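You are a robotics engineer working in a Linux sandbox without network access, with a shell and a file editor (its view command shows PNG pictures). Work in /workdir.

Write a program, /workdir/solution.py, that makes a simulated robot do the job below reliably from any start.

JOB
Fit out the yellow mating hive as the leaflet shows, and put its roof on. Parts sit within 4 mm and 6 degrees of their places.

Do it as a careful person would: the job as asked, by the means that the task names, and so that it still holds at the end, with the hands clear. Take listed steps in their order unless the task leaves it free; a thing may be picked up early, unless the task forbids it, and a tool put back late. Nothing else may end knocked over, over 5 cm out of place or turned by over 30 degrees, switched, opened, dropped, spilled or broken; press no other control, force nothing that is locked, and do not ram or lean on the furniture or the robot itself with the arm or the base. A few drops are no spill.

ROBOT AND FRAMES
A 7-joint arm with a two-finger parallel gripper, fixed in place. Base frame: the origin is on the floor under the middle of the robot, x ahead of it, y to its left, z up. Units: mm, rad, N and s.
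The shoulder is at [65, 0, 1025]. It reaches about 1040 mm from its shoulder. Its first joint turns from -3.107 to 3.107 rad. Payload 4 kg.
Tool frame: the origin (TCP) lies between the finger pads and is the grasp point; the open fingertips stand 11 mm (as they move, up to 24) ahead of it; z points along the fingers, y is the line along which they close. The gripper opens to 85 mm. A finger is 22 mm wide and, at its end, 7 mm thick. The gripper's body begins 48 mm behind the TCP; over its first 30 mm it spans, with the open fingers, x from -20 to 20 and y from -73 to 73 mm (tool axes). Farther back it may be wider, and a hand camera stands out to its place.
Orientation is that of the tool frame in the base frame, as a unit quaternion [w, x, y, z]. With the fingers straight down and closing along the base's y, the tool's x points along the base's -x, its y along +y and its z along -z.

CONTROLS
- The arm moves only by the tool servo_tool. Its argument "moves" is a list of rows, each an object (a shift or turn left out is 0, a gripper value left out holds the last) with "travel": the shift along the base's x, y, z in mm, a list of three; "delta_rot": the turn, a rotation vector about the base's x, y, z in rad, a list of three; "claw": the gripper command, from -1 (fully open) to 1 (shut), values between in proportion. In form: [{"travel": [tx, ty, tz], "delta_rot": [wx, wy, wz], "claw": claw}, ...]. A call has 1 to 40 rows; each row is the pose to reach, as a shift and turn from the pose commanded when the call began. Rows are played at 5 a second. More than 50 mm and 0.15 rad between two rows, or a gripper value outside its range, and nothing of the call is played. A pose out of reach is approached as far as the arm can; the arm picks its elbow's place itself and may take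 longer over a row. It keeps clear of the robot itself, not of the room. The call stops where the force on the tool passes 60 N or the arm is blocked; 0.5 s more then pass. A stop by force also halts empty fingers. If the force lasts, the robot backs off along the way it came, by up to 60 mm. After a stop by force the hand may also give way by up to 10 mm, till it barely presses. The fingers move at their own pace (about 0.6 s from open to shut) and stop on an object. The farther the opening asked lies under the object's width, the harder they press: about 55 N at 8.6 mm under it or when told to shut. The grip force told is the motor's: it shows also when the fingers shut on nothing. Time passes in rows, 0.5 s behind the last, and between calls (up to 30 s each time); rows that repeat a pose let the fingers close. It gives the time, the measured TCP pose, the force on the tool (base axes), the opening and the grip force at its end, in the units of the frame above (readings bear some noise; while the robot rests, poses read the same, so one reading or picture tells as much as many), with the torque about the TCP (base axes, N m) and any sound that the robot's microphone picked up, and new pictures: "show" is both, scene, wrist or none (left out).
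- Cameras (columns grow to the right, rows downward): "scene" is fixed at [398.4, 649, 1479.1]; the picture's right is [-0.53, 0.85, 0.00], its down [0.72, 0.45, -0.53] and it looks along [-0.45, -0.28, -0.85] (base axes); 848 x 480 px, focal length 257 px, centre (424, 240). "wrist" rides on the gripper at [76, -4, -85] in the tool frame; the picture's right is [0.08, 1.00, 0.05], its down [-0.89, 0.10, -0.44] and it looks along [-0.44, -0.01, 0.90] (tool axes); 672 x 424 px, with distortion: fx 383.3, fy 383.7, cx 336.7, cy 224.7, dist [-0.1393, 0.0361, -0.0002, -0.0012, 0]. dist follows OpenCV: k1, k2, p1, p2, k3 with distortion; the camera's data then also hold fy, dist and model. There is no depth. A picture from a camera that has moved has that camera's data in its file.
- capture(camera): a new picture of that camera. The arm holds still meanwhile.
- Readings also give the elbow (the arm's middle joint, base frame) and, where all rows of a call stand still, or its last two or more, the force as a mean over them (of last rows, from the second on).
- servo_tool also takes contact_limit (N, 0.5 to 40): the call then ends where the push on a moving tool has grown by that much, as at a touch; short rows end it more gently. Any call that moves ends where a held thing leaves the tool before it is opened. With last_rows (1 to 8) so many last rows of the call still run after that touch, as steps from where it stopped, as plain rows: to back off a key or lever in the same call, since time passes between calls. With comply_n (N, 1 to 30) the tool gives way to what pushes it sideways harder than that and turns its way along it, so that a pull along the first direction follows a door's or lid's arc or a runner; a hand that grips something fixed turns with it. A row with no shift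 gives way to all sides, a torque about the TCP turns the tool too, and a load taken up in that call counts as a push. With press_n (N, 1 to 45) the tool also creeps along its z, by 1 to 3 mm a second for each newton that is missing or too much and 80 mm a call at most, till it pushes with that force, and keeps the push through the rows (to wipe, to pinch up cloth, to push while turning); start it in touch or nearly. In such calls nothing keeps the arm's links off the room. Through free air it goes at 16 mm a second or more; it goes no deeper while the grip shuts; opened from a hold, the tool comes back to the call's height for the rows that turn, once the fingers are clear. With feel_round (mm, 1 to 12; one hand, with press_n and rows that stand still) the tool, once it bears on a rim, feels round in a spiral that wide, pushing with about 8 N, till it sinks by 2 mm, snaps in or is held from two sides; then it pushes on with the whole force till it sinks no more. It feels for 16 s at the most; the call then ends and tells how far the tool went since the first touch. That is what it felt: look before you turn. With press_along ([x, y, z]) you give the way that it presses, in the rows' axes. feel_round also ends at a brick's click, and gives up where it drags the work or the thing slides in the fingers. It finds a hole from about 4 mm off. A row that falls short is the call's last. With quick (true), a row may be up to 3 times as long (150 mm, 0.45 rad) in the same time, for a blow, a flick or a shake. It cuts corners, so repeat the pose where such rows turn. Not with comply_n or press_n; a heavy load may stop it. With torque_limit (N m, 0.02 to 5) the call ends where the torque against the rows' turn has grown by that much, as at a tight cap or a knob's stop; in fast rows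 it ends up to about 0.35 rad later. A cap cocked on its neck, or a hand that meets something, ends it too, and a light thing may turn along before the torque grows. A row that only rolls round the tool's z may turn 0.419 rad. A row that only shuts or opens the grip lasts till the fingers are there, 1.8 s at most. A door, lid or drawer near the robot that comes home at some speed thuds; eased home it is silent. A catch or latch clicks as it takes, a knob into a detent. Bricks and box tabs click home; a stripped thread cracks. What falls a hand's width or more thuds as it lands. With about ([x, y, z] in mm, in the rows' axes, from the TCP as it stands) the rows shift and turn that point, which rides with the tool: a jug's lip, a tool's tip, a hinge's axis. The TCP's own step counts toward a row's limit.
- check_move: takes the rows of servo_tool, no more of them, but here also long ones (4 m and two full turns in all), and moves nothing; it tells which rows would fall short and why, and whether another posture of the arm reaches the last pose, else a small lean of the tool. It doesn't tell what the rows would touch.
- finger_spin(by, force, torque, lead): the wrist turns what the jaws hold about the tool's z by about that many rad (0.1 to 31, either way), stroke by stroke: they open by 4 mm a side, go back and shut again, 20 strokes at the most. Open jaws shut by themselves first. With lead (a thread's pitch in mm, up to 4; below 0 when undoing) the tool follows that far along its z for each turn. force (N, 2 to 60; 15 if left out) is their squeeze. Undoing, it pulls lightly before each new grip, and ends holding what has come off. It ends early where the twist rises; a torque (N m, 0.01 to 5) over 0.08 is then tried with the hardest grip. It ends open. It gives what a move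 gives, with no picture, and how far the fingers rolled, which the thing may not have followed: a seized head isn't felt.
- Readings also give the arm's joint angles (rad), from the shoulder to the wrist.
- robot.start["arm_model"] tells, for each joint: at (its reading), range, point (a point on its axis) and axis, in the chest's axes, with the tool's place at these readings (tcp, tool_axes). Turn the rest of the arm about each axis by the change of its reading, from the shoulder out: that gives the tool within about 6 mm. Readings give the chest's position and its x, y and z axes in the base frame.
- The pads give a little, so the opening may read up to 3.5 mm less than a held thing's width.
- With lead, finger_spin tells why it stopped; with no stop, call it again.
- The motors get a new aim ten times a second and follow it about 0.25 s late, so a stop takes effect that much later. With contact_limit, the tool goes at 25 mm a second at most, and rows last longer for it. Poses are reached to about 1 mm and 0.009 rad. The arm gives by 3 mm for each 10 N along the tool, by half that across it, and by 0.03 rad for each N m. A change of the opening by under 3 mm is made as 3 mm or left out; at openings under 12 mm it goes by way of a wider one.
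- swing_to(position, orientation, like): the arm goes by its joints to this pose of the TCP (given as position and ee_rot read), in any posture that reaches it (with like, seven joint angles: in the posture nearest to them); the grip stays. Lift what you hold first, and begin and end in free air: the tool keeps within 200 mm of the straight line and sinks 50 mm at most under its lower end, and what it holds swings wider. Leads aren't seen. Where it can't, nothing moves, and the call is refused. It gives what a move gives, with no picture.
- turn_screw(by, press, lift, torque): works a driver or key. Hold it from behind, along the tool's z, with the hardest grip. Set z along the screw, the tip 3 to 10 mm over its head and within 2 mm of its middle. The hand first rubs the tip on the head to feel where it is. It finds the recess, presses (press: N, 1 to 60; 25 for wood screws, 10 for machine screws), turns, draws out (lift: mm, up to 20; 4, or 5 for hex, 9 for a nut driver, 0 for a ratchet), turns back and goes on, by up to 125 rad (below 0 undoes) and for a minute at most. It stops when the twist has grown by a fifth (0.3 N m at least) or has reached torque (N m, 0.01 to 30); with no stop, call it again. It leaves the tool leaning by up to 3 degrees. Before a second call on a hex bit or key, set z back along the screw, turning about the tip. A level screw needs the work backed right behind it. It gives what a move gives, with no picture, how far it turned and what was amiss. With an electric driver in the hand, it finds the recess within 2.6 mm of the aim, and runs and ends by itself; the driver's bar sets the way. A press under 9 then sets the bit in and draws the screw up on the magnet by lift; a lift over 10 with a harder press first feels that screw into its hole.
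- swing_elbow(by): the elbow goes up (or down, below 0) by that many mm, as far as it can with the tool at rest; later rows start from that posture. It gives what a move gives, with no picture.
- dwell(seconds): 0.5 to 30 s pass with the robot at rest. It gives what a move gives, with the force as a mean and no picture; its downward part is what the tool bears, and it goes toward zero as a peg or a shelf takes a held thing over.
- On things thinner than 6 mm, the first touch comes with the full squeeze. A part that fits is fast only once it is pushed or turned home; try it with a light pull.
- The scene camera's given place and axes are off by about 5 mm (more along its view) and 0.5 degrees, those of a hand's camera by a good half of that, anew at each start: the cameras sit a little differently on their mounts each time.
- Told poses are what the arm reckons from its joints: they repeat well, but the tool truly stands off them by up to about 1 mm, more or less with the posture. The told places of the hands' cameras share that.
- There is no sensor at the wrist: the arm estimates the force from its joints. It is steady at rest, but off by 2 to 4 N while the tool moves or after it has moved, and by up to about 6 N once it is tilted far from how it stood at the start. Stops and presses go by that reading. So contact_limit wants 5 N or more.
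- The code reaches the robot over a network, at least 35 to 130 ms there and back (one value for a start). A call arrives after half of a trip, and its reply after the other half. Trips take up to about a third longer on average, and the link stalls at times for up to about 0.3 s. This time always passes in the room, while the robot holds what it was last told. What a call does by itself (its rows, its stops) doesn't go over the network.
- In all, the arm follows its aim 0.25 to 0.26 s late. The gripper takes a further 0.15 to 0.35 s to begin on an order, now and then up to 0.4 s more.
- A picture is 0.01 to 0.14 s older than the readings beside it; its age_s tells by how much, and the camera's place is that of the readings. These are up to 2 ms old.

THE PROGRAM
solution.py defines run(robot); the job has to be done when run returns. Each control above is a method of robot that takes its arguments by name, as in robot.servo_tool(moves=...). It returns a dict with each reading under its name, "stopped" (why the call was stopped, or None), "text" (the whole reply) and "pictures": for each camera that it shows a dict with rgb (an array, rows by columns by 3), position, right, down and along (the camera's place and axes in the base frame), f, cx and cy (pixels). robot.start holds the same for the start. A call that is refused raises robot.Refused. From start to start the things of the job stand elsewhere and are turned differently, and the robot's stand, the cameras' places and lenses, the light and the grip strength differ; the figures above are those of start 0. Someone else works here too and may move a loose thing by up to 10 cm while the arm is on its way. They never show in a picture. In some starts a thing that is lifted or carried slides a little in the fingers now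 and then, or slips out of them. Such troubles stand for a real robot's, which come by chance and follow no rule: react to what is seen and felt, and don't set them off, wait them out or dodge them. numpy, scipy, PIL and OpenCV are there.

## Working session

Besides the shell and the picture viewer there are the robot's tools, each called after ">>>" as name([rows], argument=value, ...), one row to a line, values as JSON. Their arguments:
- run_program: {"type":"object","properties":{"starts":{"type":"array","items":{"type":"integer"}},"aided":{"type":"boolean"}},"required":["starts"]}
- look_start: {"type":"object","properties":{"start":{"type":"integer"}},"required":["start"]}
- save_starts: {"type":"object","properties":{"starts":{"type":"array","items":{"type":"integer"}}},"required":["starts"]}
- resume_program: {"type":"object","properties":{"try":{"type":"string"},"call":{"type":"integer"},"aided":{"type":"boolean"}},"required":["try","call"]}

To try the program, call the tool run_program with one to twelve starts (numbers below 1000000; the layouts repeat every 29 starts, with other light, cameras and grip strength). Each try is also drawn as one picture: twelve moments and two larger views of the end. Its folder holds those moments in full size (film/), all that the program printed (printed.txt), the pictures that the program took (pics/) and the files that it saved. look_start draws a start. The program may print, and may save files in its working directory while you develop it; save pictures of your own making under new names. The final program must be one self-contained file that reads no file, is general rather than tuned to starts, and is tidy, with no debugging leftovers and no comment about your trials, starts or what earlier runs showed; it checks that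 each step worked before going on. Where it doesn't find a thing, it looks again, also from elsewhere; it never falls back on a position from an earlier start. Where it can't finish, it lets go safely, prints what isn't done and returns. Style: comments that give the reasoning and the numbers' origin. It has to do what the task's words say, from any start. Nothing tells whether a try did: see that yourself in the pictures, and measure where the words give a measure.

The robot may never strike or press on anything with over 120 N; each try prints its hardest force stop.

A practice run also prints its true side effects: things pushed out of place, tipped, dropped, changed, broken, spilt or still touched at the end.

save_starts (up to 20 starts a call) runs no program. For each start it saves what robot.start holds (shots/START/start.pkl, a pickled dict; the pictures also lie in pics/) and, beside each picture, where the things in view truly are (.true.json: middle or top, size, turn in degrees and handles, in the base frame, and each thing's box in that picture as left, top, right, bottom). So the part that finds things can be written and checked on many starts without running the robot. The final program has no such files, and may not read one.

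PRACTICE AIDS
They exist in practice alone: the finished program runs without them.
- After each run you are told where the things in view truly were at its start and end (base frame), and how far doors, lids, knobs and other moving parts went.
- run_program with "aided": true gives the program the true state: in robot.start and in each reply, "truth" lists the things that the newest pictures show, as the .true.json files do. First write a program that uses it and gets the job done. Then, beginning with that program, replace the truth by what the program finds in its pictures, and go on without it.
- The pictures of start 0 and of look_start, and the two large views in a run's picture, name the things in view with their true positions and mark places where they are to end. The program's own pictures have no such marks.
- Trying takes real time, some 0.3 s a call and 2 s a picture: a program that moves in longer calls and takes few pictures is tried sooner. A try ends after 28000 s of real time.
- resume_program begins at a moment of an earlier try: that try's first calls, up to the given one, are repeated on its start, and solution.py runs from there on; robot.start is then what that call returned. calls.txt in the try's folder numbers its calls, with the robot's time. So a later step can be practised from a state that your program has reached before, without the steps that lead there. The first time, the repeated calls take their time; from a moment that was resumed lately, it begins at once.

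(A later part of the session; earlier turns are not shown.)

```bash
cd /workdir && cat src/e_arm.py src/f_plan.py
```

```text
# -------------------------------------------------------------------------------------- arm

class Trouble(Exception):
    """A step did not work; the message tells what was seen or felt."""


DOWNWARD = pose(axes=np.diag([1.0, -1, -1]))     # fingers down, the camera on the side of +x
MAST = np.array([-115, 174])      # the robot's own mast, from the shoulder
MAST_ROOM = 85                    # the radii of the mast and of a link, and a little air
ROBOT = Shape([(span(70), span(70), (-300, 70)), (span(35, MAST[0]), span(35, MAST[1]), (-300, 900))])


def bent(roll, bend):
    """The rotation of a pair of joints: about the link, then across it."""
    c, s, C, S = np.cos(roll), np.sin(roll), np.cos(bend), np.sin(bend)
    return np.array([[c * C, -s, c * S], [s * C, c, s * S], [-S, 0, C]])


def pointing(direction, near):
    """Roll and bend that point a link, with the roll within a quarter turn of near."""
    roll, bend = np.arctan2(direction[1], direction[0]), np.arctan2(np.hypot(*direction[:2]), direction[2])
    return (roll, bend) if abs(wrap(roll - near)) < np.pi / 2 else (wrap(roll + np.pi), -bend)


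def mast_room(elbows, wrist):
    """The air between the links and the mast, whose head is 50 mm wider, for each of the elbows."""
    along = np.linspace(0, 1, 12)[:, None, None]
    links = np.vstack([along * elbows, elbows + along * (wrist - elbows)])
    return (np.linalg.norm(links[..., :2] - MAST, axis=2) - np.clip(links[..., 2] - 330, 0, 50)).min(0) - MAST_ROOM


class Arm:
    """Moves the tool, and tells which poses are in reach with the elbow up."""

    def __init__(self, robot):
        self.robot = robot
        self.read(robot.start)
        self.aim = self.T
        model = robot.start['arm_model']
        chest = pose(robot.start['chest position'], np.array(robot.start['chest axes']).T)
        joints = apply(chest, model['point'])
        self.shoulder = np.append(joints[0][:2], joints[1][2])
        self.upper = np.linalg.norm(joints[3] - joints[1])
        self.lower = np.linalg.norm(joints[5] - joints[3])
        self.hand = np.linalg.norm(apply(chest, model['tcp']) - joints[5])
        self.limits = np.array(model['range'])[:, 1]
        self.stretch = self.upper + self.lower - 8     # leaves the elbow bent by 0.3 rad

    def read(self, reply):
        self.reply = reply
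        self.T = pose(reply['position'], Rotation.from_quat(np.roll(reply['ee_rot'], -1)).as_matrix())
        self.opening = reply['grip_width']
        self.angles = np.array(reply['joint angles'])

    def bearing(self, place):
        return np.arctan2(place[1] - self.shoulder[1], place[0] - self.shoulder[0])

    def wrist(self, T):
        return T[:3, 3] - self.hand * T[:3, 2] - self.shoulder

    def elbow(self, T):
        """The elbow, from the shoulder, as high as the mast allows; and the room left there."""
        wrist = self.wrist(T)
        far, ahead = min(np.linalg.norm(wrist), self.stretch), unit(wrist)
        part = (far ** 2 + self.upper ** 2 - self.lower ** 2) / (2 * far)
        right = unit(np.cross(ahead, Z)) * np.sqrt(max(self.upper ** 2 - part ** 2, 1))
        swivel = np.arange(0, 0.95, 0.1)[:, None]
        elbows = part * ahead + np.cos(swivel) * np.cross(right, ahead) + np.sin(swivel) * right
        room = mast_room(elbows, wrist)
        best = np.minimum(room, 25).argmax()
        return elbows[best], room[best]

    def joints(self, T):
        wrist, elbow = self.wrist(T), self.elbow(T)[0]
        first = pointing(elbow, np.arctan2(wrist[1], wrist[0]))
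        forearm = unit(wrist - elbow) @ bent(*first)
        second = np.arctan2(forearm[1], forearm[0]), np.arccos(forearm[2])
        R = bent(*first) @ bent(*second)
        third = pointing(T[:3, 2] @ R, 0)
        x = -T[:3, 0] @ R @ bent(*third)
        return np.array([*first, *second, *third, np.arctan2(x[1], x[0])]) * (1, 1, -1, 1, -1, 1, -1)

    def tool(self, q):
        upper = bent(q[0], q[1])
        lower = upper @ bent(-q[2], q[3])
        R = lower @ bent(-q[4], q[5]) @ bent(np.pi - q[6], 0)
        return pose(self.shoulder + self.upper * upper[:, 2] + self.lower * lower[:, 2] + self.hand * R[:, 2], R)

    def slack(self, T):
        """How far a pose is from the arm's nearest limit, in mm (0.01 rad count as 1 mm); below
        0 it is out of reach. A straight wrist counts as a limit, as the joints flip there."""
        wrist = self.wrist(T)
        reach = min(self.stretch - np.linalg.norm(wrist), np.linalg.norm(wrist[:2]) - 170)
        if reach < 0:
            return reach
        q = self.joints(T)
        joints = (self.limits - abs(q) - (0.2, 0.2, 0.2, 0.08, 0.2, 0.05, 0.2)).min()
        return min(reach, 2 * self.elbow(T)[1], 100 * joints, 100 * (abs(q[5]) - 0.2))

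    def drawn_in(self, T):
        """The pose, drawn level toward the shoulder as far as the arm's reach asks for."""
        for _ in range(30):
            wrist = self.wrist(T)
            if np.linalg.norm(wrist) < self.stretch and self.joints(T)[5] < self.limits[5] - 0.05:
                break
            T = moved(T, -10 * unit(wrist * [1, 1, 0]))
        return T

    def swing(self, angles):
        """Goes to a posture with all joints turning evenly. Left to itself the arm lets its elbow
        drift sideways until it meets the mast; this way the posture is known at all times. Short
        stretches keep the tool as near the straight line as swing_to demands."""
        if mast_room(self.upper * bent(*self.angles[:2])[:, 2], self.wrist(self.T)) < 5:
            self.line(turn(-0.13 * Z, self.shoulder) @ self.aim)      # close to the mast swing_to balks
        count = int(abs(angles - self.angles).max() / 1.3) + 1
        for q in np.linspace(self.angles, angles, count + 1)[1:]:
            T = self.tool(q)
            quaternion = np.roll(Rotation.from_matrix(T[:3, :3]).as_quat(), 1)
            with contextlib.suppress(self.robot.Refused):
                self.read(self.robot.swing_to(position=T[:3, 3].tolist(), orientation=quaternion.tolist(),
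                                              like=q.tolist()))
                if self.arrived(T):
                    continue
            for between in np.linspace(self.angles, q, 5)[1:]:
                self.move(self.tool(between))

    def arrived(self, T):
        """Rows count from the last aim; after a stop or a shortfall, from where the tool got to."""
        shift, rotation = difference(self.T, T)
        done = not self.reply['stopped'] and np.linalg.norm(shift) < 6 and np.linalg.norm(rotation) < 0.05
        self.aim = T if done and 'out of reach' not in self.reply['text'] else self.T
        if 'left the tool' in self.reply['text']:
            raise Trouble('the part has slipped out of the fingers')
        return done

    def line(self, T, pace=20, **options):
        """Goes straight to a pose, by at most pace mm a row. Tells whether it got there."""
        start = self.aim
        shift, rotation = difference(start, T)
        count = int(max(np.linalg.norm(shift) / pace, np.linalg.norm(rotation) / 0.1)) + 1
        for shares in np.array_split(np.arange(1, count + 1) / count, (count + 39) // 40):
            poses = [moved(start, share * shift, share * rotation) for share in shares]
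            rows = [{'travel': travel.tolist(), 'delta_rot': turning.tolist()}
                    for travel, turning in (difference(self.aim, T) for T in poses)]
            self.read(self.robot.servo_tool(moves=rows, **options))
            if not self.arrived(poses[-1]):
                if "on the row's line" in self.reply['text']:
                    share = difference(start, self.T)[0] @ shift / max(shift @ shift, 1)
                    self.aim = moved(start, share * shift, share * rotation)
                return False
        return True

    def move(self, T, pace=20, **options):
        if not self.line(T, pace, **options):
            raise Trouble(self.reply['stopped'] or 'the arm fell short of its aim')

    def grip(self, opening):
        self.read(self.robot.servo_tool(moves=[{'claw': float(np.clip(1 - 2 * opening / WIDEST, -1, 1))}]))
        self.arrived(self.aim)


# --------------------------------------------------------------------------------- planning

BACK_OFF = 45       # the fingers come in and draw back along their axis by this much
HOVER = 25          # the air under a part where its free travel begins and ends

# Where a part is taken from above: the closing axis, the width and top of what is gripped, how
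# far down the fingers may reach, and the places along it.
HANDLES = {'excluder': (X, 3, 97, 26, (0, -15, 15, -30, 30)), 'feeder': (Y, 12, 92, 22, (0,)),
           'frame': (X, 22, 88, 11, (0, -15, 15, -30, 30)), 'crown board': (Y, 18, 19, 12.3, (0, -20, 20)),
           'roof': (Y, 22, 53, 16, (0, -20, 20))}

# A grip: the tool's pose in the part's frame, the width held, what speaks against it, and whether
# the pads lie flat on the part. One that is not firm only serves to lay the part down elsewhere.
Grip = namedtuple('Grip', 'T width cost firm')
# Where a part goes: the thing that takes it (or none) and its pose in that thing's frame (or the
# base's); the length of the way in; the height under which it is past every edge that could catch
# it; its play along its x and y; and the height from which it has to sink in by itself.
Seat = namedtuple('Seat', 'holder T depth home play drop', defaults=(0, 6, (0, 0), 0))


def grips_of(kind, size):
    def both_ways(axis, width, tip, lean, cost, skew=(0, 0, 0)):
        ahead = turn(lean * axis)[:3, :3] @ -Z
        place = tip - tip_ahead(size * width) * ahead
        return [Grip(turn(skew, tip) @ pose(place, np.column_stack([np.cross(s * axis, ahead), s * axis, ahead])),
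                     size * width, cost + 100 * np.linalg.norm(skew), not any(skew)) for s in SIDES]

    grips = []
    if kind == 'slide':
        # By the knob, with the pads 1.5 mm off the plate: only this grip clears the hive.
        for lean in np.radians((-22, -15, -10, -5, 0, 10, 20, 30, 40, 50, 60, 75, 90, 110, 130)):
            off = 1.5 * size + 1.5 + PAD * abs(np.cos(lean)) + 19 * max(-lean, 0)
            grips += both_ways(X, 16, size * (75 - 7 * np.cos(lean)) * Z - off * Y, lean,
                               max(10 * (lean - 0.2), 60 * (0.2 - lean)))
        # By its edges from behind, when it lies on the knob; in a far or tight spot also askew.
        # Tilted sideways, the higher finger has to come first, or the plate tips away under it.
        for lean in -np.radians(np.arange(15, 130, 10)):
            ahead = turn(lean * X)[:3, :3] @ -Z
            for height in (70, 54, 38):
                grips += both_ways(X, 44, size * height * Z + (height / 10 + 1) * ahead, lean, (70 - height) / 2)
            for s in SIDES if lean < -1 else ():
                grips += both_ways(X, 51, size * (76 * Z + 9.7 * ahead) - 3 * s * X, lean, 20, 0.2 * s * Z)
                for height in (70, 60, 50):
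                    grips += both_ways(X, 51, size * height * Z + 6 * ahead, lean, (70 - height) / 2, 0.25 * s * Y)
        return grips
    axis, width, top, depth, places = HANDLES[kind]
    for lean, place in itertools.product(np.radians(np.arange(-42, 43, 7)), places):
        sunk = size * depth - PAD * abs(np.sin(lean))
        tip = (size * top - sunk) * Z + (place + np.tan(lean) * sunk / 2) * np.cross(Z, axis)
        grips += both_ways(axis, width, tip, lean, 60 * abs(lean) + abs(place))
    return grips


def seat_pose(seat):
    return seat.holder.T @ seat.T if seat.holder else seat.T


def misfit(part, seats):
    """How far a part is from the nearest of its seats, as a share of the 4 mm and 6 degrees that
    are allowed. The heights of all its corners count too, as they tell of an edge that is caught."""
    def share(seated):
        angle = np.linalg.norm(difference(seated.T, part.T)[1])
        return max(np.linalg.norm(part.middle - seated.middle) / 4, np.degrees(angle) / 6,
                   abs(part.heights - seated.heights).max() / 4.5)

    return min(share(part.at(seat_pose(seat))) for seat in seats)


class Planner:
    """Chooses grips, viewpoints and routes that are in reach and touch nothing."""

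    def __init__(self, arm, scene, mount):
        self.arm, self.scene, self.mount = arm, scene, mount
        self.held = self.grip = None      # the part in the fingers, and how they hold it

    def hand(self, T, opening, pads=True):
        return Thing('hand', hand_shape(round(opening, 1), tuple(self.mount[:3, 3]), pads), T)

    def room(self, body, part):
        """The least distance from a body to any thing other than the part."""
        return min(body.gap(thing) for thing in self.scene.things if thing is not part)

    def opening(self, part, T, width):
        """How wide the fingers can stand round a part, and the room that is left then."""
        for extra in (24, 16, 10, 6, 3.5):
            room = self.room(self.hand(T, width + extra), part)
            if room > extra / 4:
                break
        return width + extra, room + extra / 2

    def merit(self, part, seat, grip):
        """How well a grip suits a part in a seat and on its way out; -inf if not at all."""
        tool = moved(seat_pose(seat) @ grip.T, seat.drop * Z)
        poses = moved(tool, (seat.depth - seat.drop + HOVER) * Z), tool @ pose(-BACK_OFF * Z), tool
        slack = 40 if grip.firm or not seat.holder else -1
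        for T in poses:
            slack = min(slack, self.arm.slack(T))
            if slack < 0:
                return -np.inf
        body = min(self.room(self.hand(T, grip.width + 12, pads=False), part) for T in poses)
        # A skewed grip is the last resort, and may use up the margin that the hand's boxes have.
        if body < (1 if grip.firm else -5) or np.ptp([self.arm.joints(T) for T in poses], axis=0).max() > 1.4:
            return -np.inf
        fingers = min(self.opening(part, tool, grip.width)[1],
                      self.hand(tool, grip.width).heights.min() - self.scene.table)
        if fingers < 1:
            return -np.inf
        # At the end of its reach the arm cannot lift straight up, so the part may brush past something.
        top = moved(tool, (self.ceiling(part) + 15 - part.at(tool @ inverse(grip.T)).heights.min()) * Z)
        drawn = self.arm.drawn_in(top)
        if drawn is not top and any(self.room(part.at(T @ inverse(grip.T)), part) < -2
                                    for T in np.linspace(poses[0], drawn, 6)):
            return -np.inf
        return 8 * np.sqrt(slack) + 3 * min(body, 12) + 4 * min(fingers, 10) - 30 * (1 + tool[2, 2]) - grip.cost

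    def present_seat(self, part):
        """Where a part is now. It is out of there when it has 12 mm of air to everything."""
        others = [thing for thing in self.scene.things if thing is not part and thing.found]
        for depth in range(0, 130, 5):
            raised = part.at(moved(part.T, (depth + HOVER - 8) * Z))
            if all(raised.gap(other) > 12 for other in others):
                break
        return Seat(None, part.T, depth, 10, (1, 1))

    def choose(self, part, stages, spare):
        """The grip and the seat for a part's next move. The first of the stages lists the seats
        in which it is to end. Where no one grip suits both ends of the way, it goes by a seat of
        the next stage, and so on, and is taken anew there. Grips in spare have failed before."""
        grips = grips_of(part.kind, self.scene.size)
        here = self.present_seat(part)
        taking = np.array([self.merit(part, here, grip) - 25 * sum(np.allclose(grip.T, T) for T in spare)
                           for grip in grips])
        onward = None      # for each grip, the best merit of the rest of the way
        for seats in filter(None, stages):
            merits = np.array([[self.merit(part, seat, grip) for grip in grips] for seat in seats])
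            if onward is not None:
                merits += (merits + onward).max(1, keepdims=True)
            seat, grip = np.unravel_index((merits + taking).argmax(), merits.shape)
            if merits[seat, grip] + taking[grip] > -np.inf:
                return grips[grip], seats[seat]
            onward = merits.max(0)
        raise Trouble(f'no grip on the {part.kind} is in reach')

    def bodies(self, T):
        """The hand at a pose, with what it holds."""
        hand = self.hand(T, round(self.arm.opening))
        return [hand, self.held.at(T @ inverse(self.grip.T))] if self.held else [hand]

    def ceiling(self, part):
        """The top of the tallest loose thing other than the part. Above that height the way stays
        free even if someone moves a thing."""
        tops = [thing.heights.max() for thing in self.scene.things if thing.kind in MODELS and thing is not part]
        return max([self.scene.table + RIM] + tops)

    def headroom(self, T):
        return min(body.heights.min() for body in self.bodies(T)) - self.ceiling(self.held)

    def aloft(self, T):
        fixed = [thing for thing in self.scene.things if thing.kind not in MODELS]
        return self.headroom(T) > 8 and all(body.gap(thing) > 0 for body in self.bodies(T) for thing in fixed)

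    def above(self, T, air=15):
        return self.arm.drawn_in(moved(T, max(air - self.headroom(T), 0) * Z))

    def route(self, goal):
        """Postures that lead to a pose aloft, if need be by a detour upward and inward."""
        arm = self.arm
        for rise, inward in ((0, 0), (40, 0), (80, 40), (130, 80), (190, 140)):
            detour = [self.above(moved(T, -inward * level(arm.bearing(T[:3, 3]))), 15 + rise) for T in (arm.T, goal)]
            stops = [arm.angles] + [arm.joints(T) for T in detour if rise and arm.slack(T) > -10] + [arm.joints(goal)]
            if all(self.aloft(arm.tool(q)) for a, b in zip(stops, stops[1:]) for q in np.linspace(a, b, 20)[1:]):
                return stops[1:]
        raise Trouble('the arm has no free way there')

    def sighting(self, eye, direction, spin):
        """The tool's pose with the camera at eye. The direction shows a little above the
        picture's middle, clear of the fingers."""
        gaze = self.mount[:3, :3] @ unit(np.array([0, -0.13, 1]))
        T = turn(swing(-Z, direction)) @ turn(spin * Z) @ DOWNWARD @ turn(swing(gaze, Z))
        return moved(T, eye - T[:3, :3] @ self.mount[:3, 3])

    def viewpoint(self, thing, wanted):
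        """A pose aloft that shows a thing, as nearly as may be from the wanted side."""
        others = [other for other in self.scene.things if other is not thing]
        points = apply(thing.T, thing.shape.points[::7] + thing.shape.out[::7])
        rated = []
        for pitch, azimuth in itertools.product((0.15, 0.45, 0.75), np.arange(12) * np.pi / 6):
            side = np.cos(pitch) * Z + np.sin(pitch) * level(azimuth)
            # The camera is 110 mm behind the fingertips, and these stay above everything.
            distance = max(150 + thing.shape.radius, (self.ceiling(None) + 150 - thing.middle[2]) / side[2])
            eye = thing.middle + distance * side
            hidden = np.any([other.hides(eye, points) for other in others], axis=0).mean()
            for spin in np.arange(8) * np.pi / 4:
                T = self.sighting(eye, -side, spin)
                if self.arm.slack(T) > 0:
                    way = abs(self.arm.joints(T) - self.arm.angles).max()
                    rated.append((unit(wanted) @ side - 0.5 * hidden - 0.03 * way - 0.2 * T[2, 2], T))
        for _, T in sorted(rated, key=lambda pair: -pair[0]):
            if self.aloft(moved(T, -7 * Z)):
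                return T
        raise Trouble(f'no viewpoint of the {thing.kind} is in reach')

    def lookouts(self, T, thing, view):
        """Poses on both sides of T from which a thing shows best past the part in the hand."""
        view, points = copy.copy(view), apply(thing.T, thing.shape.points[::5])

        def shown(T):
            view.T = T @ self.mount
            return view.sees(points, self.bodies(T)).mean()

        for s in SIDES:
            poses = [self.above(moved(T, (T[:3, :3] @ (x, s * y, 0)) * (1, 1, 0)), air)
                     for x, y, air in itertools.product((0, -70, 70), (140, 190, 240), (30, 90))]
            poses = [T for T in poses if self.arm.slack(T) > -5 and self.aloft(T)]
            if poses:
                yield max(poses, key=shown)

    def clearings(self, part, itself):
        """Seats on the bare bench for a part, lying as it does now but turned any way."""
        places = [(a + b) / 2 for a, b in itertools.combinations_with_replacement(self.scene.bench, 2)]
        others = [thing for thing in self.scene.things if thing is not itself]
        if part.heights.min() > self.scene.table + 4:
            return []

        def laid_at(place, yaw=0):
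            return moved(turn(yaw * Z, part.middle) @ part.T, (place - part.middle) * (1, 1, 0))

        def freedom(place):
            far = np.linalg.norm((place - self.arm.shoulder)[:2])     # the hand can lean most at mid reach
            return min([90] + [part.at(laid_at(place)).gap(other) for other in others]) - 0.2 * abs(far - 620)

        chosen = []
        for place in sorted(places, key=freedom, reverse=True):
            if len(chosen) < 5 and all(np.linalg.norm(place - other) > 90 for other in chosen):
                chosen.append(place)
        poses = [laid_at(place, yaw) for place in chosen for yaw in np.arange(12) * np.pi / 6]
        return [Seat(None, T) for T in poses if all(part.at(T).gap(other) > 15 for other in others)]
```

```bash
cd /workdir && cat src/g_job.py; cat dev/wrap.py
```

```text
# -------------------------------------------------------------------------------------- job

# Survey pictures: bearing and distance of the camera from the shoulder, and its outward lean.
# Together they take in all that the arm can reach between its right and its mast.
SURVEY = ((1.57, 510, 0.25), (1.13, 420, 0.42), (0.61, 420, 0.42), (0.09, 420, 0.42), (-0.44, 420, 0.42))
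ORDER = ('excluder', 'feeder', 'frame', 'frame', 'frame', 'slide', 'crown board', 'roof')
ATTEMPTS = 10           # for each part; every move and every fresh look is one
TOUCH, BUMP = 6, 14     # N: the force reading wanders by 4 N, and by more on long or tilting moves
# Spreads of a held part in the tool's axes: the play of the fingers; how well it is known where
# they took it; and how far it may have slid and turned between them.
SETTLING, TAKING = (0.3, 1, 0.3, 0.012, 0.003, 0.012), (1.8, 0.1, 1.8, 0.001, 0.01, 0.001)
SLIDING = (7, 0.1, 7, 0.001, 0.12, 0.001)
# Offsets at which a part is tried in its seat, in units of its play.
FEELING = ((0, 0), (0, 0), (0, 1), (0, -1), (1, 0), (-1, 0), (1, 1), (-1, -1), (1, -1), (-1, 1), (0, 2), (0, -2),
           (2, 0), (-2, 0))


class Job:
    def __init__(self, robot):
        self.robot, self.arm, self.scene = robot, Arm(robot), Scene()
        self.vantages = itertools.cycle(((0, 0), (0.1, 170), (0.3, 60), (0, 200)))
        self.view = View(robot.start['pictures']['wrist'], [], [])
        self.plan = Planner(self.arm, self.scene, inverse(self.arm.T) @ self.view.told)

    def picture(self):
        plan = self.plan
        view = self.view = View(self.robot.capture(camera='wrist')['pictures']['wrist'], [], self.scene.things)
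        self.arm.T = view.told @ inverse(plan.mount)       # newer than the last reading
        view.T, view.hand = view.told @ self.scene.mount_error, plan.bodies(self.arm.T)
        if plan.held:
            plan.held.T = self.arm.T @ inverse(plan.grip.T)
        return view

    def rise(self):
        if self.plan.headroom(self.arm.aim) < 10:
            self.arm.move(self.plan.above(self.arm.aim), contact_limit=BUMP)

    def travel(self, T):
        self.rise()
        top = self.plan.above(T)
        for angles in self.plan.route(top):
            self.arm.swing(angles)
        if abs(top - T).max() > 1:
            self.arm.move(T, contact_limit=BUMP)

    def picture_from(self, T):
        self.travel(T)
        return self.picture()

    def look_at(self, thing, side):
        return self.picture_from(self.plan.viewpoint(thing, side))

    def survey(self):
        """Pictures of the whole bench. Each survey is taken from other places than the last, as
        one thing may hide another."""
        shift, reach = next(self.vantages)
        views = []
        for bearing, far, lean in SURVEY:
            outward = level(bearing - shift)
            eye = self.arm.shoulder + (far + reach) * outward + (250 - reach / 2) * Z
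            views.append(self.picture_from(self.plan.sighting(eye, (lean - reach / 900) * outward - Z, bearing - shift)))
        return views

    def measure(self):
        """Finds the bench and the things, and calibrates the camera on them."""
        scene, arm = self.scene, self.arm
        views = self.survey()
        scene.begin(views)
        for kind in list(RESTS)[1:]:
            scene.find([scene.make(kind, pose()) for _ in range(3 if kind == 'frame' else 1)], views)
            if kind in ('crown board', 'hive', 'slide'):
                scene.calibrate(views, (4, 3, 2))
        scene.find_leaflet(views)
        scene.things.append(Thing('robot', ROBOT, pose(arm.shoulder)))
        # Only with the hand turned and tilted does an error of the mount differ from a shift of the things.
        hive = self.hive
        if not hive.found:
            raise Trouble('the hive was not found')
        for spin in (-1.6, 0, 1.6):
            T = standing(hive.middle, arm.bearing(hive.middle) + spin) @ DOWNWARD
            views.append(self.picture_from(self.plan.above(T, 80)))
            scene.align(views[-1])
        scene.calibrate(views, (5, 3, 2, 2))
        scene.find_loose(views)
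        scene.bench = [thing.middle for thing in scene.things if thing.kind in MODELS and thing.found]
        if min(support(outlines([view], hive)) for view in views[-3:]) < 0.5:
            raise Trouble('the hive does not show at one place in all pictures')

    def take_stock(self):
        """Clears the hand, and finds anew all that is not yet fitted."""
        self.put_back()
        self.rise()
        self.arm.grip(WIDEST)
        self.scene.find_loose(self.survey())

    @property
    def hive(self):
        return self.scene.all('hive')[0]

    def seats(self, holder, place, depth, home, play, drop=0, yaws=(0, np.pi)):
        size = self.scene.size
        return [Seat(holder, standing(size * np.array(place), yaw), size * depth, size * home, play, drop)
                for yaw in yaws]

    def take(self, part, grip, views):
        """Grips a part and lifts it clear."""
        arm, plan = self.arm, self.plan
        opening = plan.opening(part, part.T @ grip.T, grip.width)[0]
        arm.grip(opening)
        self.scene.refit(part, views + [self.picture_from(part.T @ grip.T @ pose(-BACK_OFF * Z))])
        goal, self.origin = part.T @ grip.T, plan.present_seat(part)
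        arm.move(goal @ pose(-0.7 * BACK_OFF * Z), contact_limit=BUMP)
        arm.line(goal, 3, contact_limit=TOUCH)
        short = np.linalg.norm(difference(arm.T, goal)[0])
        if short < 3:
            arm.grip(0)
        # The pads give by up to 3.5 mm, and a skewed part turns square to them.
        if short >= 3 or not (-4.5 if grip.firm else -11) < arm.opening - grip.width < 2:
            felt = f'stopped {short:.0f} mm short of' if short >= 3 else f'shut to {arm.opening} mm on'
            self.withdraw(opening)
            raise Trouble(f'the fingers {felt} the {part.kind}')
        # The pads have centred and squared the part; its other three freedoms stay as they were.
        shift, rotation = difference(pose(), inverse(goal) @ arm.T)
        self.taken = grip.T @ moved(pose(), shift * (1, 0, 1), rotation * Y)
        plan.held, plan.grip = part, grip._replace(T=self.taken)
        arm.move(moved(arm.aim, (self.origin.depth + HOVER) * Z), contact_limit=25)

    def check_hold(self, view):
        """Measures how the part sits in the fingers. If it slides at all, it is mostly downward, as
        it is turned now or was on its way. Where the picture tells nothing, the last measure stands."""
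        plan, tool = self.plan, self.arm.T
        T = tool @ inverse(self.taken)
        up = T[:3, :3] @ self.origin.T[2, :3]
        ups = unit(np.linspace(Z, up, 1 if up[2] > 0.9 else 4))
        trials = [(moved(T, -sink * up), (SETTLING, TAKING, SETTLING), 0.045 * np.sqrt(sink))
                  for sink, up in [(0, Z), *itertools.product((3, 5, 7, 10, 13), ups)]]
        trials += [(start, (SETTLING, SLIDING, SETTLING), 0.25) for start in (plan.held.T, moved(T, -7 * Z))]
        best_fit(plan.held, [view], trials, tool @ pose(12 * Z))
        if support(outlines([view], plan.held)) > SURE:
            plan.grip = plan.grip._replace(T=inverse(plan.held.T) @ tool)

    def put(self, seat):
        """Lowers the held part into a seat until it bears there, and lets go. Where it is caught
        on the way, it is lifted a little, looked at again and tried a little to one side."""
        arm, plan, part = self.arm, self.plan, self.plan.held
        wide = part.kind in ('crown board', 'roof')       # these hide the hive below them

        def over(height, offset=(0, 0)):
            return moved(seat_pose(seat) @ pose((*offset, 0)) @ plan.grip.T, height * Z)

        def look():
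            if seat.holder:
                self.check_hold(self.picture())
                if not wide:
                    self.scene.refit(seat.holder, [self.view])

        if wide and seat.holder:
            self.scene.refit(seat.holder, [self.picture_from(T) for T in plan.lookouts(over(0), seat.holder, self.view)])
        aside = (0, -4 if part.kind == 'slide' and seat.holder is self.hive else 0)    # off the wall
        self.travel(plan.above(over(seat.depth + HOVER, aside)))
        look()
        height = seat.depth
        arm.move(over(height + 8, aside), contact_limit=BUMP)
        for offset in np.array(FEELING) * seat.play:
            look()
            if arm.line(over(height + 4, offset), 2, contact_limit=TOUCH):
                arm.line(over(-12, offset), 2, contact_limit=TOUCH)
            height = arm.T[2, 3] - over(0)[2, 3]
            if height < -10:
                raise Trouble(f'nothing bears the {part.kind} at its place')
            if height < seat.home:
                part.T = seat_pose(seat)
                return self.withdraw(min(plan.opening(part, arm.T, plan.grip.width)[0], arm.opening + 11))
            arm.move(moved(arm.aim, 7 * Z), 3)
        raise Trouble(f'the {part.kind} stops {height:.0f} mm above its place')

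    def withdraw(self, opening):
        """Opens the fingers as far as given, and takes them out along their axis."""
        self.plan.held = None
        self.arm.grip(opening)
        self.arm.line(self.arm.aim @ pose(-BACK_OFF * Z), contact_limit=BUMP)
        self.rise()
        self.arm.grip(WIDEST)

    def put_back(self):
        """Sets a held part down where it came from, or else on the bare bench, or else on whatever
        is below it. One that has slipped out is thought to lie under the hand."""
        arm, plan, part = self.arm, self.plan, self.plan.held
        if not part:
            return
        seats = [seat for seat in plan.clearings(part.at(self.origin.T), part)
                 if plan.merit(part, seat, plan.grip) > -np.inf]
        for seat in [self.origin, *seats[:2], None]:
            with contextlib.suppress(Trouble):
                arm.grip(0)
                part.T = arm.T @ inverse(plan.grip.T)
                fall = (self.scene.table - part.heights.min()) * Z
                if arm.opening < plan.grip.width / 2:
                    plan.held, part.T, part.found = None, moved(part.T, fall), False
                elif seat:
                    self.put(seat)
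                else:
                    arm.line(moved(arm.aim, fall), contact_limit=TOUCH)
                    part.T = arm.T @ inverse(plan.grip.T)
                    self.withdraw(arm.opening + 11)
            if not plan.held:
                return
        raise Trouble(f'the {part.kind} cannot be set down')

    def inspect(self, thing, twist):
        """Looks at a thing from two sides, and at the hive if the thing is on it. If it does not
        show, it is looked at from two other sides. Gives the views."""
        fitted = thing.gap(self.hive) < 2
        axes = (self.hive if fitted else thing).T[:3, :3] * [[1], [1], [0]]
        front = -1.3 * Y * (thing.kind in ('slide', 'roof'))      # from there the hive's entrance shows
        for turned, least in ((twist, SURE), (twist + 0.7, FAINT + 0.05)):
            views = [self.look_at(thing, 1.3 * Z + apply(turn(s * turned * Z), axes @ (front + s * X))) for s in SIDES]
            with contextlib.suppress(Trouble):
                if fitted:
                    self.scene.refit(self.hive, views, least)
                if self.scene.refit(thing, views, least):
                    return views
        thing.found = False
        raise Trouble(f'the {thing.kind} was not found')

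    def install(self, kind, seats, slots=()):
        """Gets a part into one of its seats, and ends only when it has been seen there."""
        plan, tried, troubles, troubled = self.plan, [], 0, False
        for _ in range(ATTEMPTS):
            try:
                if troubled:
                    self.take_stock()
                part = min((thing for thing in self.scene.all(kind) if not thing.holder),
                           key=lambda thing: misfit(thing, seats))
                views = self.inspect(part, -0.4 * (troubles % 3 == 2))
                if misfit(part, seats) < 0.9:
                    part.holder = self.hive
                    return
                grip, seat = plan.choose(part, [seats, slots] + 2 * [plan.clearings(part, part)], tried)
                if seat.holder not in (None, self.hive):
                    self.inspect(seat.holder, 0)      # it may be out of view once the part is held
                tried.append(grip.T)
                self.take(part, grip, views)
                self.put(seat)
                troubled = False
            except Trouble as trouble:
                print(f'Looking again, as {trouble}.')
                troubles, troubled = troubles + 1, True
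        raise Trouble(f'the {kind} could not be brought to its place')

    def stand_clear(self):
        self.put_back()
        self.travel(self.plan.above(self.arm.aim, 120))

    def work(self):
        try:
            self.measure()
        except Trouble:
            self.measure()
        hive, block = self.hive, self.scene.all('block')[0]
        self.install('excluder', self.seats(hive, (GROOVE, 0, FLOOR), RIM - FLOOR, 22, (1, 1.5)))
        self.install('feeder', self.seats(hive, (68, 0, FLOOR), RIM - FLOOR, 15, (2, 2)))
        for x in NOTCHES:
            self.install('frame', self.seats(hive, (x, 0, NOTCH - 78), RIM - NOTCH + 78, 8.3, (1, 1), drop=7))
        slots = [seat for y, yaw in ((SHORT_SLOT, 0), (5, np.pi / 2), (42, np.pi / 2), (80, np.pi / 2))
                 for seat in self.seats(block, (0, y, SLOT_FLOOR), SLOT_TOP - SLOT_FLOOR, 13, (1, 0.5), 6, (yaw, yaw + np.pi))]
        self.install('slide', self.seats(hive, (ENTRANCE, -WALL - GUIDE_GAP / 2, FLOOR), GUIDE_TOP - FLOOR, 18, (1.5, 0.8), 8, [0]),
                     slots)
        self.install('crown board', self.seats(hive, (0, 0, LEDGE), RIM - LEDGE, 2.3, (1.5, 1.5)))
        self.install('roof', self.seats(hive, (0, 0, 102), RIM - 102, 5, (1.5, 1.5)))


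def run(robot):
    job = Job(robot)
    try:
        job.work()
        print('The hive is fitted out and has its roof on.')
    except (Trouble, robot.Refused) as trouble:
        fitted = [thing.kind for thing in job.scene.things if thing.holder]
        print(f'Not done, as {trouble}. Still to be fitted: {", ".join(ORDER[len(fitted):])}.')
    with contextlib.suppress(Trouble, robot.Refused):
        job.stand_clear()


# ---- development wrapper
import pickle, time, traceback, sys
np.set_printoptions(suppress=True, precision=1, linewidth=220, sign=' ')
_log = None; _n = [0]; _job = [None]; _truth = [None]
def L(*a): print(*a, file=_log, flush=True)
def D(A, B):
    s, r = difference(pose(), inverse(A) @ B); return '[%.1f %.1f %.1f | %.1f %.1f %.1f]' % (*s, *np.degrees(r))
NAMES={'hive':'hive body','roof':'hive roof','crown board':'crown board','frame':'wax frame','stand':'frame stand','feeder':'fondant feeder','excluder':'queen excluder','block':'slotted block','slide':'entrance slide','leaflet':'mating hive leaflet'}
def _err(t):
    Ls = [o for o in _truth[0] or [] if o['name'] == NAMES.get(t.kind)]
    if not Ls: return ''
    m = t.middle; o = min(Ls, key=lambda o: np.linalg.norm(o['centre'] - m)); per = 360 if t.kind in ('hive', 'block', 'leaflet') else 180
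    return 'ERR %.1f,%.1f,%.1f/%.1f tilt %s' % (*(m - o['centre']), (np.degrees(yaw_of(t.T)) - o['yaw'] + per / 2) % per - per / 2, o.get('tilt'))
class _Proxy:
    def __init__(s, r): s._r = r; s.start = r.start; s.Refused = r.Refused
    def __getattr__(s, k):
        f = getattr(s._r, k)
        def g(**kw):
            r = f(**kw); _n[0] += 1
            if k == 'capture': _truth[0] = r.get('truth')
            return r
        return g
def _patch(cls, name):
    def deco(f):
        old = getattr(cls, name); setattr(cls, name, lambda self, *a, **k: f(old, self, *a, **k))
    return deco
@_patch(Arm, 'arrived')
def _(old, s, T):
    sh, ro = difference(T, s.T); snd = [l for l in s.reply['text'].split('\n') if l.split(':')[0] not in ('time','position','ee_rot','force','wrist_torque','grip_width','gripper_force','joint angles','elbow','chest position','chest axes','truth','mean force','stops so far',"joints allow a turn about the tool's z of")]
    L('   #%d t%.0f' % (_n[0], s.reply['time']), sys._getframe(2).f_code.co_name, s.T[:3, 3].round(), 'e', sh, ro * 1000, 'F', s.reply['force'], 'w', s.opening, *[x.replace('the force on the tool changed by as much as was asked','TOUCH').split("; the commanded")[0][:200] for x in snd]); return old(s, T)
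@_patch(View, '__init__')
def _(old, s, p, *a):
    old(s, p, *a); s.n = _n[0]; s.meta = {k: v for k, v in p.items() if k != 'rgb'}
_bf = best_fit; _fits = []
def best_fit(thing, views, trials, frame):
    T0 = thing.T; _bf(thing, views, trials, frame); M = pose(thing.shape.middle); r = ['%.2f(%.0f)' % (shows(l.view, thing), l.weight.sum()) for l in outlines(views, thing)]
    L('  fit%d' % len(_fits), thing.kind, sys._getframe(1).f_code.co_name[0] + '.' + sys._getframe(2).f_code.co_name, [v.n for v in views], *r, D(T0 @ M, thing.T @ M), _err(thing))
    S = _job[0].scene
    _fits.append(dict(kind=thing.kind, T0=T0, T=thing.T, trials=trials, frame=frame, size=S.size, table=S.table, r=r, others=[(t.kind, t.T) for t in S.things if t is not thing and t.kind in MODELS], views=[(v.n, v.meta, v.T, [(h.shape.lo, h.shape.hi, h.T) for h in v.hand if h.shape is not thing.shape]) for v in views], truth=_truth[0]))
def _trace(cls, name):
    @_patch(cls, name)
    def _(old, s, *a, **k):
        L(name.upper(), *[x.kind for x in a if isinstance(x, Thing)], *[x for x in a if isinstance(x, str)], 'cpu %.0f' % time.process_time())
        return old(s, *a, **k)
for _k in ('take', 'put', 'withdraw', 'take_stock', 'put_back', 'install'):
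    if hasattr(Job, _k): _trace(Job, _k)
@_patch(Trouble, '__init__')
def _(old, s, *a): old(s, *a); L('TROUBLE', *a)
@_patch(Job, '__init__')
def _(old, s, r): _job[0] = s; old(s, r)
@_patch(Job, 'measure')
def _(old, s, *a):
    r = old(s, *a); S = s.scene
    L('MEASURED table %.1f size %.4f (%.1f) mount' % (S.table, S.size, S.size * 224), D(pose(), S.mount_error), *['\n   %s %s %.0f %s' % (t.kind, t.middle, np.degrees(yaw_of(t.T)), _err(t)) for t in S.things]); return r
@_patch(Planner, 'choose')
def _(old, s, part, *a):
    g, seat = old(s, part, *a)
    L('  choose %.0f+%.0f' % (s.merit(part, s.present_seat(part), g), s.merit(part, seat, g)), g.T[:3, 3], 'lean %.0f w %.0f' % (np.degrees(np.arccos(-g.T[2, 2])), g.width), g.firm, seat.holder and seat.holder.kind)
    return g, seat
@_patch(Scene, 'find')
def _(old, s, things, views):
    T = [t.middle for t in things]; r = old(s, things, views)
    L('  find', things[0].kind, all(t.found for t in things), *['%.2f %s%s' % (support(outlines(views, t)), t.middle, ' moved %.0f' % min(np.linalg.norm(t.middle - m) for m in T) if T[0][2] > 300 else '') for t in things]); return r
@_patch(Job, 'check_hold')
def _(old, s, v):
    G = s.plan.grip.T; old(s, v); L('  hold', D(G, s.plan.grip.T), 'total', D(s.taken, s.plan.grip.T))
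@_patch(Arm, 'line')
def _(old, s, T, pace=20, **k):
    r = old(s, T, pace, **k); f = sys._getframe(2)
    if f.f_code.co_name == 'put' and (not r or T[2, 3] < f.f_locals['over'](-2)[2, 3]): L('  height %.1f' % (s.T[2, 3] - f.f_locals['over'](0)[2, 3]), f.f_locals['offset'])
    return r
@_patch(Job, 'inspect')
def _(old, s, part, *a):
    r = old(s, part, *a)
    if part.gap(s.hive) < 2: L('  seen', part.kind, D(s.hive.T, part.T), '/k', apply(inverse(s.hive.T), part.T[:3, 3]) / s.scene.size)
    return r
_states = []; _DROPS = {}; _rng = np.random.default_rng(0); _seeks = []
def _state():
    j = _job[0]; S = j.scene
    return dict(n=_n[0], start={k: j.robot.start[k] for k in ('arm_model', 'chest position', 'chest axes')}, mount=j.plan.mount, table=S.table, size=S.size, mount_error=S.mount_error,
                things=[(t.kind, t.T, bool(t.holder), t.found) for t in S.things], bench=S.bench)
def _views(V): return [(v.n, v.meta, v.T, [(h.shape.lo, h.shape.hi, h.T) for h in v.hand]) for v in V]
@_patch(Job, 'picture')
def _(old, s):
    r = old(s)
    if s.scene.bench: _states.append(_state())
    return r
@_patch(Arm, 'swing')
def _(old, s, angles):
    held = _job[0].plan.held; todo = _DROPS.get(held.kind) if held else None
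    if todo and todo[0] is not None:
        Ts = [s.tool(q) for q in np.linspace(s.angles, angles, 400)]; way = np.cumsum([0] + [np.linalg.norm(difference(a, b)[0]) for a, b in zip(Ts, Ts[1:])])
        t = np.cumsum([0] + [max(np.linalg.norm(difference(a, b)[0]) / 25, np.linalg.norm(difference(a, b)[1]) / 0.13) for a, b in zip(Ts, Ts[1:])])
        idx = np.searchsorted(t, np.arange(1, t[-1])).tolist()[:36] + [399] * (3 if t[-1] < 36 else 0); dist = min(todo.pop(0), way[idx[-3]]); k = int(np.searchsorted(way[idx], dist)); idx = idx[:k + 2]
        rows = [dict(travel=difference(s.aim, Ts[i])[0].tolist(), delta_rot=difference(s.aim, Ts[i])[1].tolist(), **({'claw': 1 - 2 * min(s.opening + 14, 85) / 85} if j >= k - 1 else {})) for j, i in enumerate(idx)]
        s.read(s.robot.servo_tool(moves=rows)); s.aim = Ts[idx[-1]] if np.linalg.norm(difference(s.T, Ts[idx[-1]])[0]) < 4 else s.T; L('DROPPED', held.kind, 'after %.0f' % dist)
        raise Trouble('the part has slipped out of the fingers')
    return old(s, angles)
@_patch(Job, 'withdraw')
def _(old, s, *a):
    todo = _DROPS.get(s.plan.held.kind) if s.plan.held else None
    if todo and todo[0] is None: todo.pop(0)
    return old(s, *a)
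_run = run
def run(robot):
    global _log, _rng
    _rng = np.random.default_rng(int(abs(sum(robot.start['position'])) * 1000))
    _log = open('log.txt', 'w'); t0 = time.time()
    pickle.dump(robot.start, open('start.pickle', 'wb'))
    try: _run(_Proxy(robot))
    except Exception: L(traceback.format_exc()); print('CRASH')
    L('END real %.0f cpu %.0f calls %d' % (time.time() - t0, time.process_time(), _n[0]))
    for n, o in (('fits', _fits), ('states', _states), ('seeks', _seeks)): pickle.dump(o, open(n + '.pickle', 'wb'))
```

```bash
cd /workdir && sed -n '/^def likely_poses/,$p' src/c_sight.py; sed -n '1,/^def laid/p' src/d_scene.py
```

```text
def likely_poses(shape, clues, around, random):
    """Poses in which a fallen shape may lie near a point on the bench. Many random ones are rated,
    and the best of them are varied again and again, by less each time."""
    count, quarter_turns = 150000, Rotation.create_group('O')
    edge_points = np.flatnonzero(shape.convex)
    centre = shape.points[edge_points].mean(0)

    def toppled(share, count):
        return Rotation.from_rotvec(random.choice(quarter_turns.as_rotvec(), count) * (random.random((count, 1)) < share))

    # It mostly lies roughly on one of its sides, and as often on the bench as on other things.
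    turns = (Rotation.from_rotvec(random.normal(size=(count, 3)) * random.uniform(0, 0.7, (count, 1)))
             * Rotation.from_rotvec(random.uniform(0, 2 * np.pi, (count, 1)) * Z) * toppled(0.6, count))
    places = around + random.normal(size=(count, 3)) * random.uniform(30, 130, (count, 1)) * (1, 1, 0)
    places[:, 2] += np.maximum(random.uniform(-RIM, RIM, count), 0) - (turns.inv().apply(Z) @ (shape.corners - centre).T).min(1)
    for slack, points, keep in ((16, 40, 2000), (12, 48, 800), (9, 64, 400), (7, 64, 200), (5, 96, 100),
                                (4, 96, 50), (3, 128, 25), (3, 128, 10)):
        poses = np.tile(pose(), (len(places), 1, 1))
        poses[:, :3, :3], poses[:, :3, 3] = turns.as_matrix(), places - turns.apply(centre)
        some = edge_points[np.linspace(0, len(edge_points) - 1, points).astype(int)]
        rating = np.hstack([sum(clue.rate(shape, some, batch, slack) for clue in clues)
                            for batch in np.array_split(poses, len(poses) // 400)])
        rating -= (poses[:, 2, :3] @ shape.corners.T).min(1) + poses[:, 2, 3] < around[2] - slack
        # Of poses that are much alike only one goes on, so that rivals stay in the race.
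        order = np.argsort(-rating)
        likeness = np.int32(np.hstack([places / 25, 2 * poses[:, :3, 2], 2 * abs(poses[:, :3, 0])]))
        best = order[np.sort(np.unique(likeness[order], axis=0, return_index=True)[1])[:keep]]
        parents = np.resize(best, 2000 * slack)
        shifts, tilts = random.normal(0, slack / 2, (2, len(parents), 3))
        places = np.vstack([places[best], places[parents] + shifts])
        turns = Rotation.concatenate([turns[best], Rotation.from_rotvec(1.5 * tilts / shape.radius) * turns[parents]
                                      * toppled(0.2, len(parents))])
    return poses[best]


# --------------------------------------------------------------------------- finding things

CELL, PLAN = 3.0, 1020      # a plan view's cell, and its half width: a little over the arm's reach
SURE = 0.33                 # the least support at which a fit is believed
FAINT = 0.2                 # the same where something else vouches for it, such as the colour


def on_table(shift, yaw):
    """The spread of a thing that stands on a level surface."""
    return shift, shift, 1, 0.003, 0.003, yaw


def enlarged(image, factor):
    return cv2.resize(np.float32(image), None, fx=factor, fy=factor)


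def from_above(view, height, fineness=1):
    """A view's picture cast on a level plane, and a weight that favours steep sight."""
    ticks = np.arange(-PLAN, PLAN, 8 * CELL) + 3.5 * CELL
    points = np.dstack(np.meshgrid(ticks, ticks, height))
    seen = view.sees(points.reshape(-1, 3), view.hand).reshape(points.shape[:2])
    weight = enlarged(seen, 8) ** 4 * enlarged(unit(points - view.T[:3, 3])[..., 2] ** 6, 8)
    return logarithm(view.light(enlarged(view.project(points), 8 * fineness))), weight


def table_height(views):
    """The height at which neighbouring views agree best on the texture."""
    def agreement(height):
        layers = [from_above(view, height) for view in views]
        signs = [np.sign(cv2.GaussianBlur(c[..., 1], (0, 0), 1.2) - cv2.GaussianBlur(c[..., 1], (0, 0), 4))
                 * (weight > 0.01) for c, weight in layers]
        products = np.multiply(signs[1:], signs[:-1])
        return products.sum() / (abs(products).sum() + 1)

    rough = max(np.arange(600, 900, 15), key=agreement)       # any bench that one stands at
    return float(max(rough + np.arange(-9, 10, 3), key=agreement))


def rectangles(views, size, height, tint, solid):
    """Places and yaws of level rectangles of a size at a height, the likeliest first. They are
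    rated by the edges along their four sides, and by standing out in the tint (weights of red,
    green and blue). A solid one also has the tint rising inward across each side."""
    tinted = edges = total = 0
    for view in views:
        colours, weight = from_above(view, height, 2)
        gx, gy = cv2.Sobel(colours, -1, 1, 0) / 8, cv2.Sobel(colours, -1, 0, 1) / 8
        xx, yy, xy = (cv2.transform(g, np.ones((1, 3))) for g in (gx * gx, gy * gy, gx * gy))
        # With doubled angles, edges add up whichever of their sides is the brighter.
        doubled = np.dstack([xx - yy, 2 * xy]) / (xx + yy + 0.12 ** 2)[..., None]
        edges += enlarged(doubled, 0.5) * weight[..., None]
        tinted += enlarged(colours, 0.5) @ np.float32(tint) * weight
        total += weight
    tinted = (tinted - total * tinted.sum() / total.sum()) / (total + 1e-4)
    layers = cv2.GaussianBlur(np.float32(np.dstack([edges / (total[..., None] + 0.003), tinted])), (0, 0), 1.3)
    a, b = (int(round(side / 2 / CELL)) for side in size)
    best, yaws = np.zeros((2, *total.shape), np.float32)
    for yaw in np.radians(np.arange(0, 180, 5, np.float32)):
        spin = cv2.getRotationMatrix2D((PLAN / CELL, PLAN / CELL), float(np.degrees(yaw)), 1)
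        cos, sin, shade = cv2.split(cv2.warpAffine(layers, spin, best.shape))
        across = cos * np.cos(2 * yaw) + sin * np.sin(2 * yaw)
        score = 0
        for axis, half, side in ((1, a, (1, 2 * b + 1)), (0, b, (2 * a + 1, 1))):
            edge = cv2.blur(across if axis else -across, side)
            rise = cv2.blur(cv2.Sobel(shade, -1, axis, 1 - axis), side) * (0.5 if solid else 0)
            score += sum(np.roll(np.sqrt(np.maximum(edge + s * rise, 0)), s * half, axis) for s in SIDES)
        contrast = cv2.blur(shade, (2 * a + 1, 2 * b + 1)) - cv2.blur(shade, (2 * a + 25, 2 * b + 25))
        score = cv2.warpAffine(score ** 2 * np.sqrt(0.003 + np.maximum(contrast, 0)), spin, best.shape,
                               flags=cv2.WARP_INVERSE_MAP | cv2.INTER_LINEAR)
        yaws[score > best], best = yaw, np.maximum(best, score)
    while best.max() > 0:
        cell = cv2.minMaxLoc(best)[3]
        yield np.array(cell) * CELL - PLAN, yaws[cell[::-1]]
        cv2.circle(best, cell, 6 + min(a, b) // 2, 0, -1)


def laid(kind, rotation):
```

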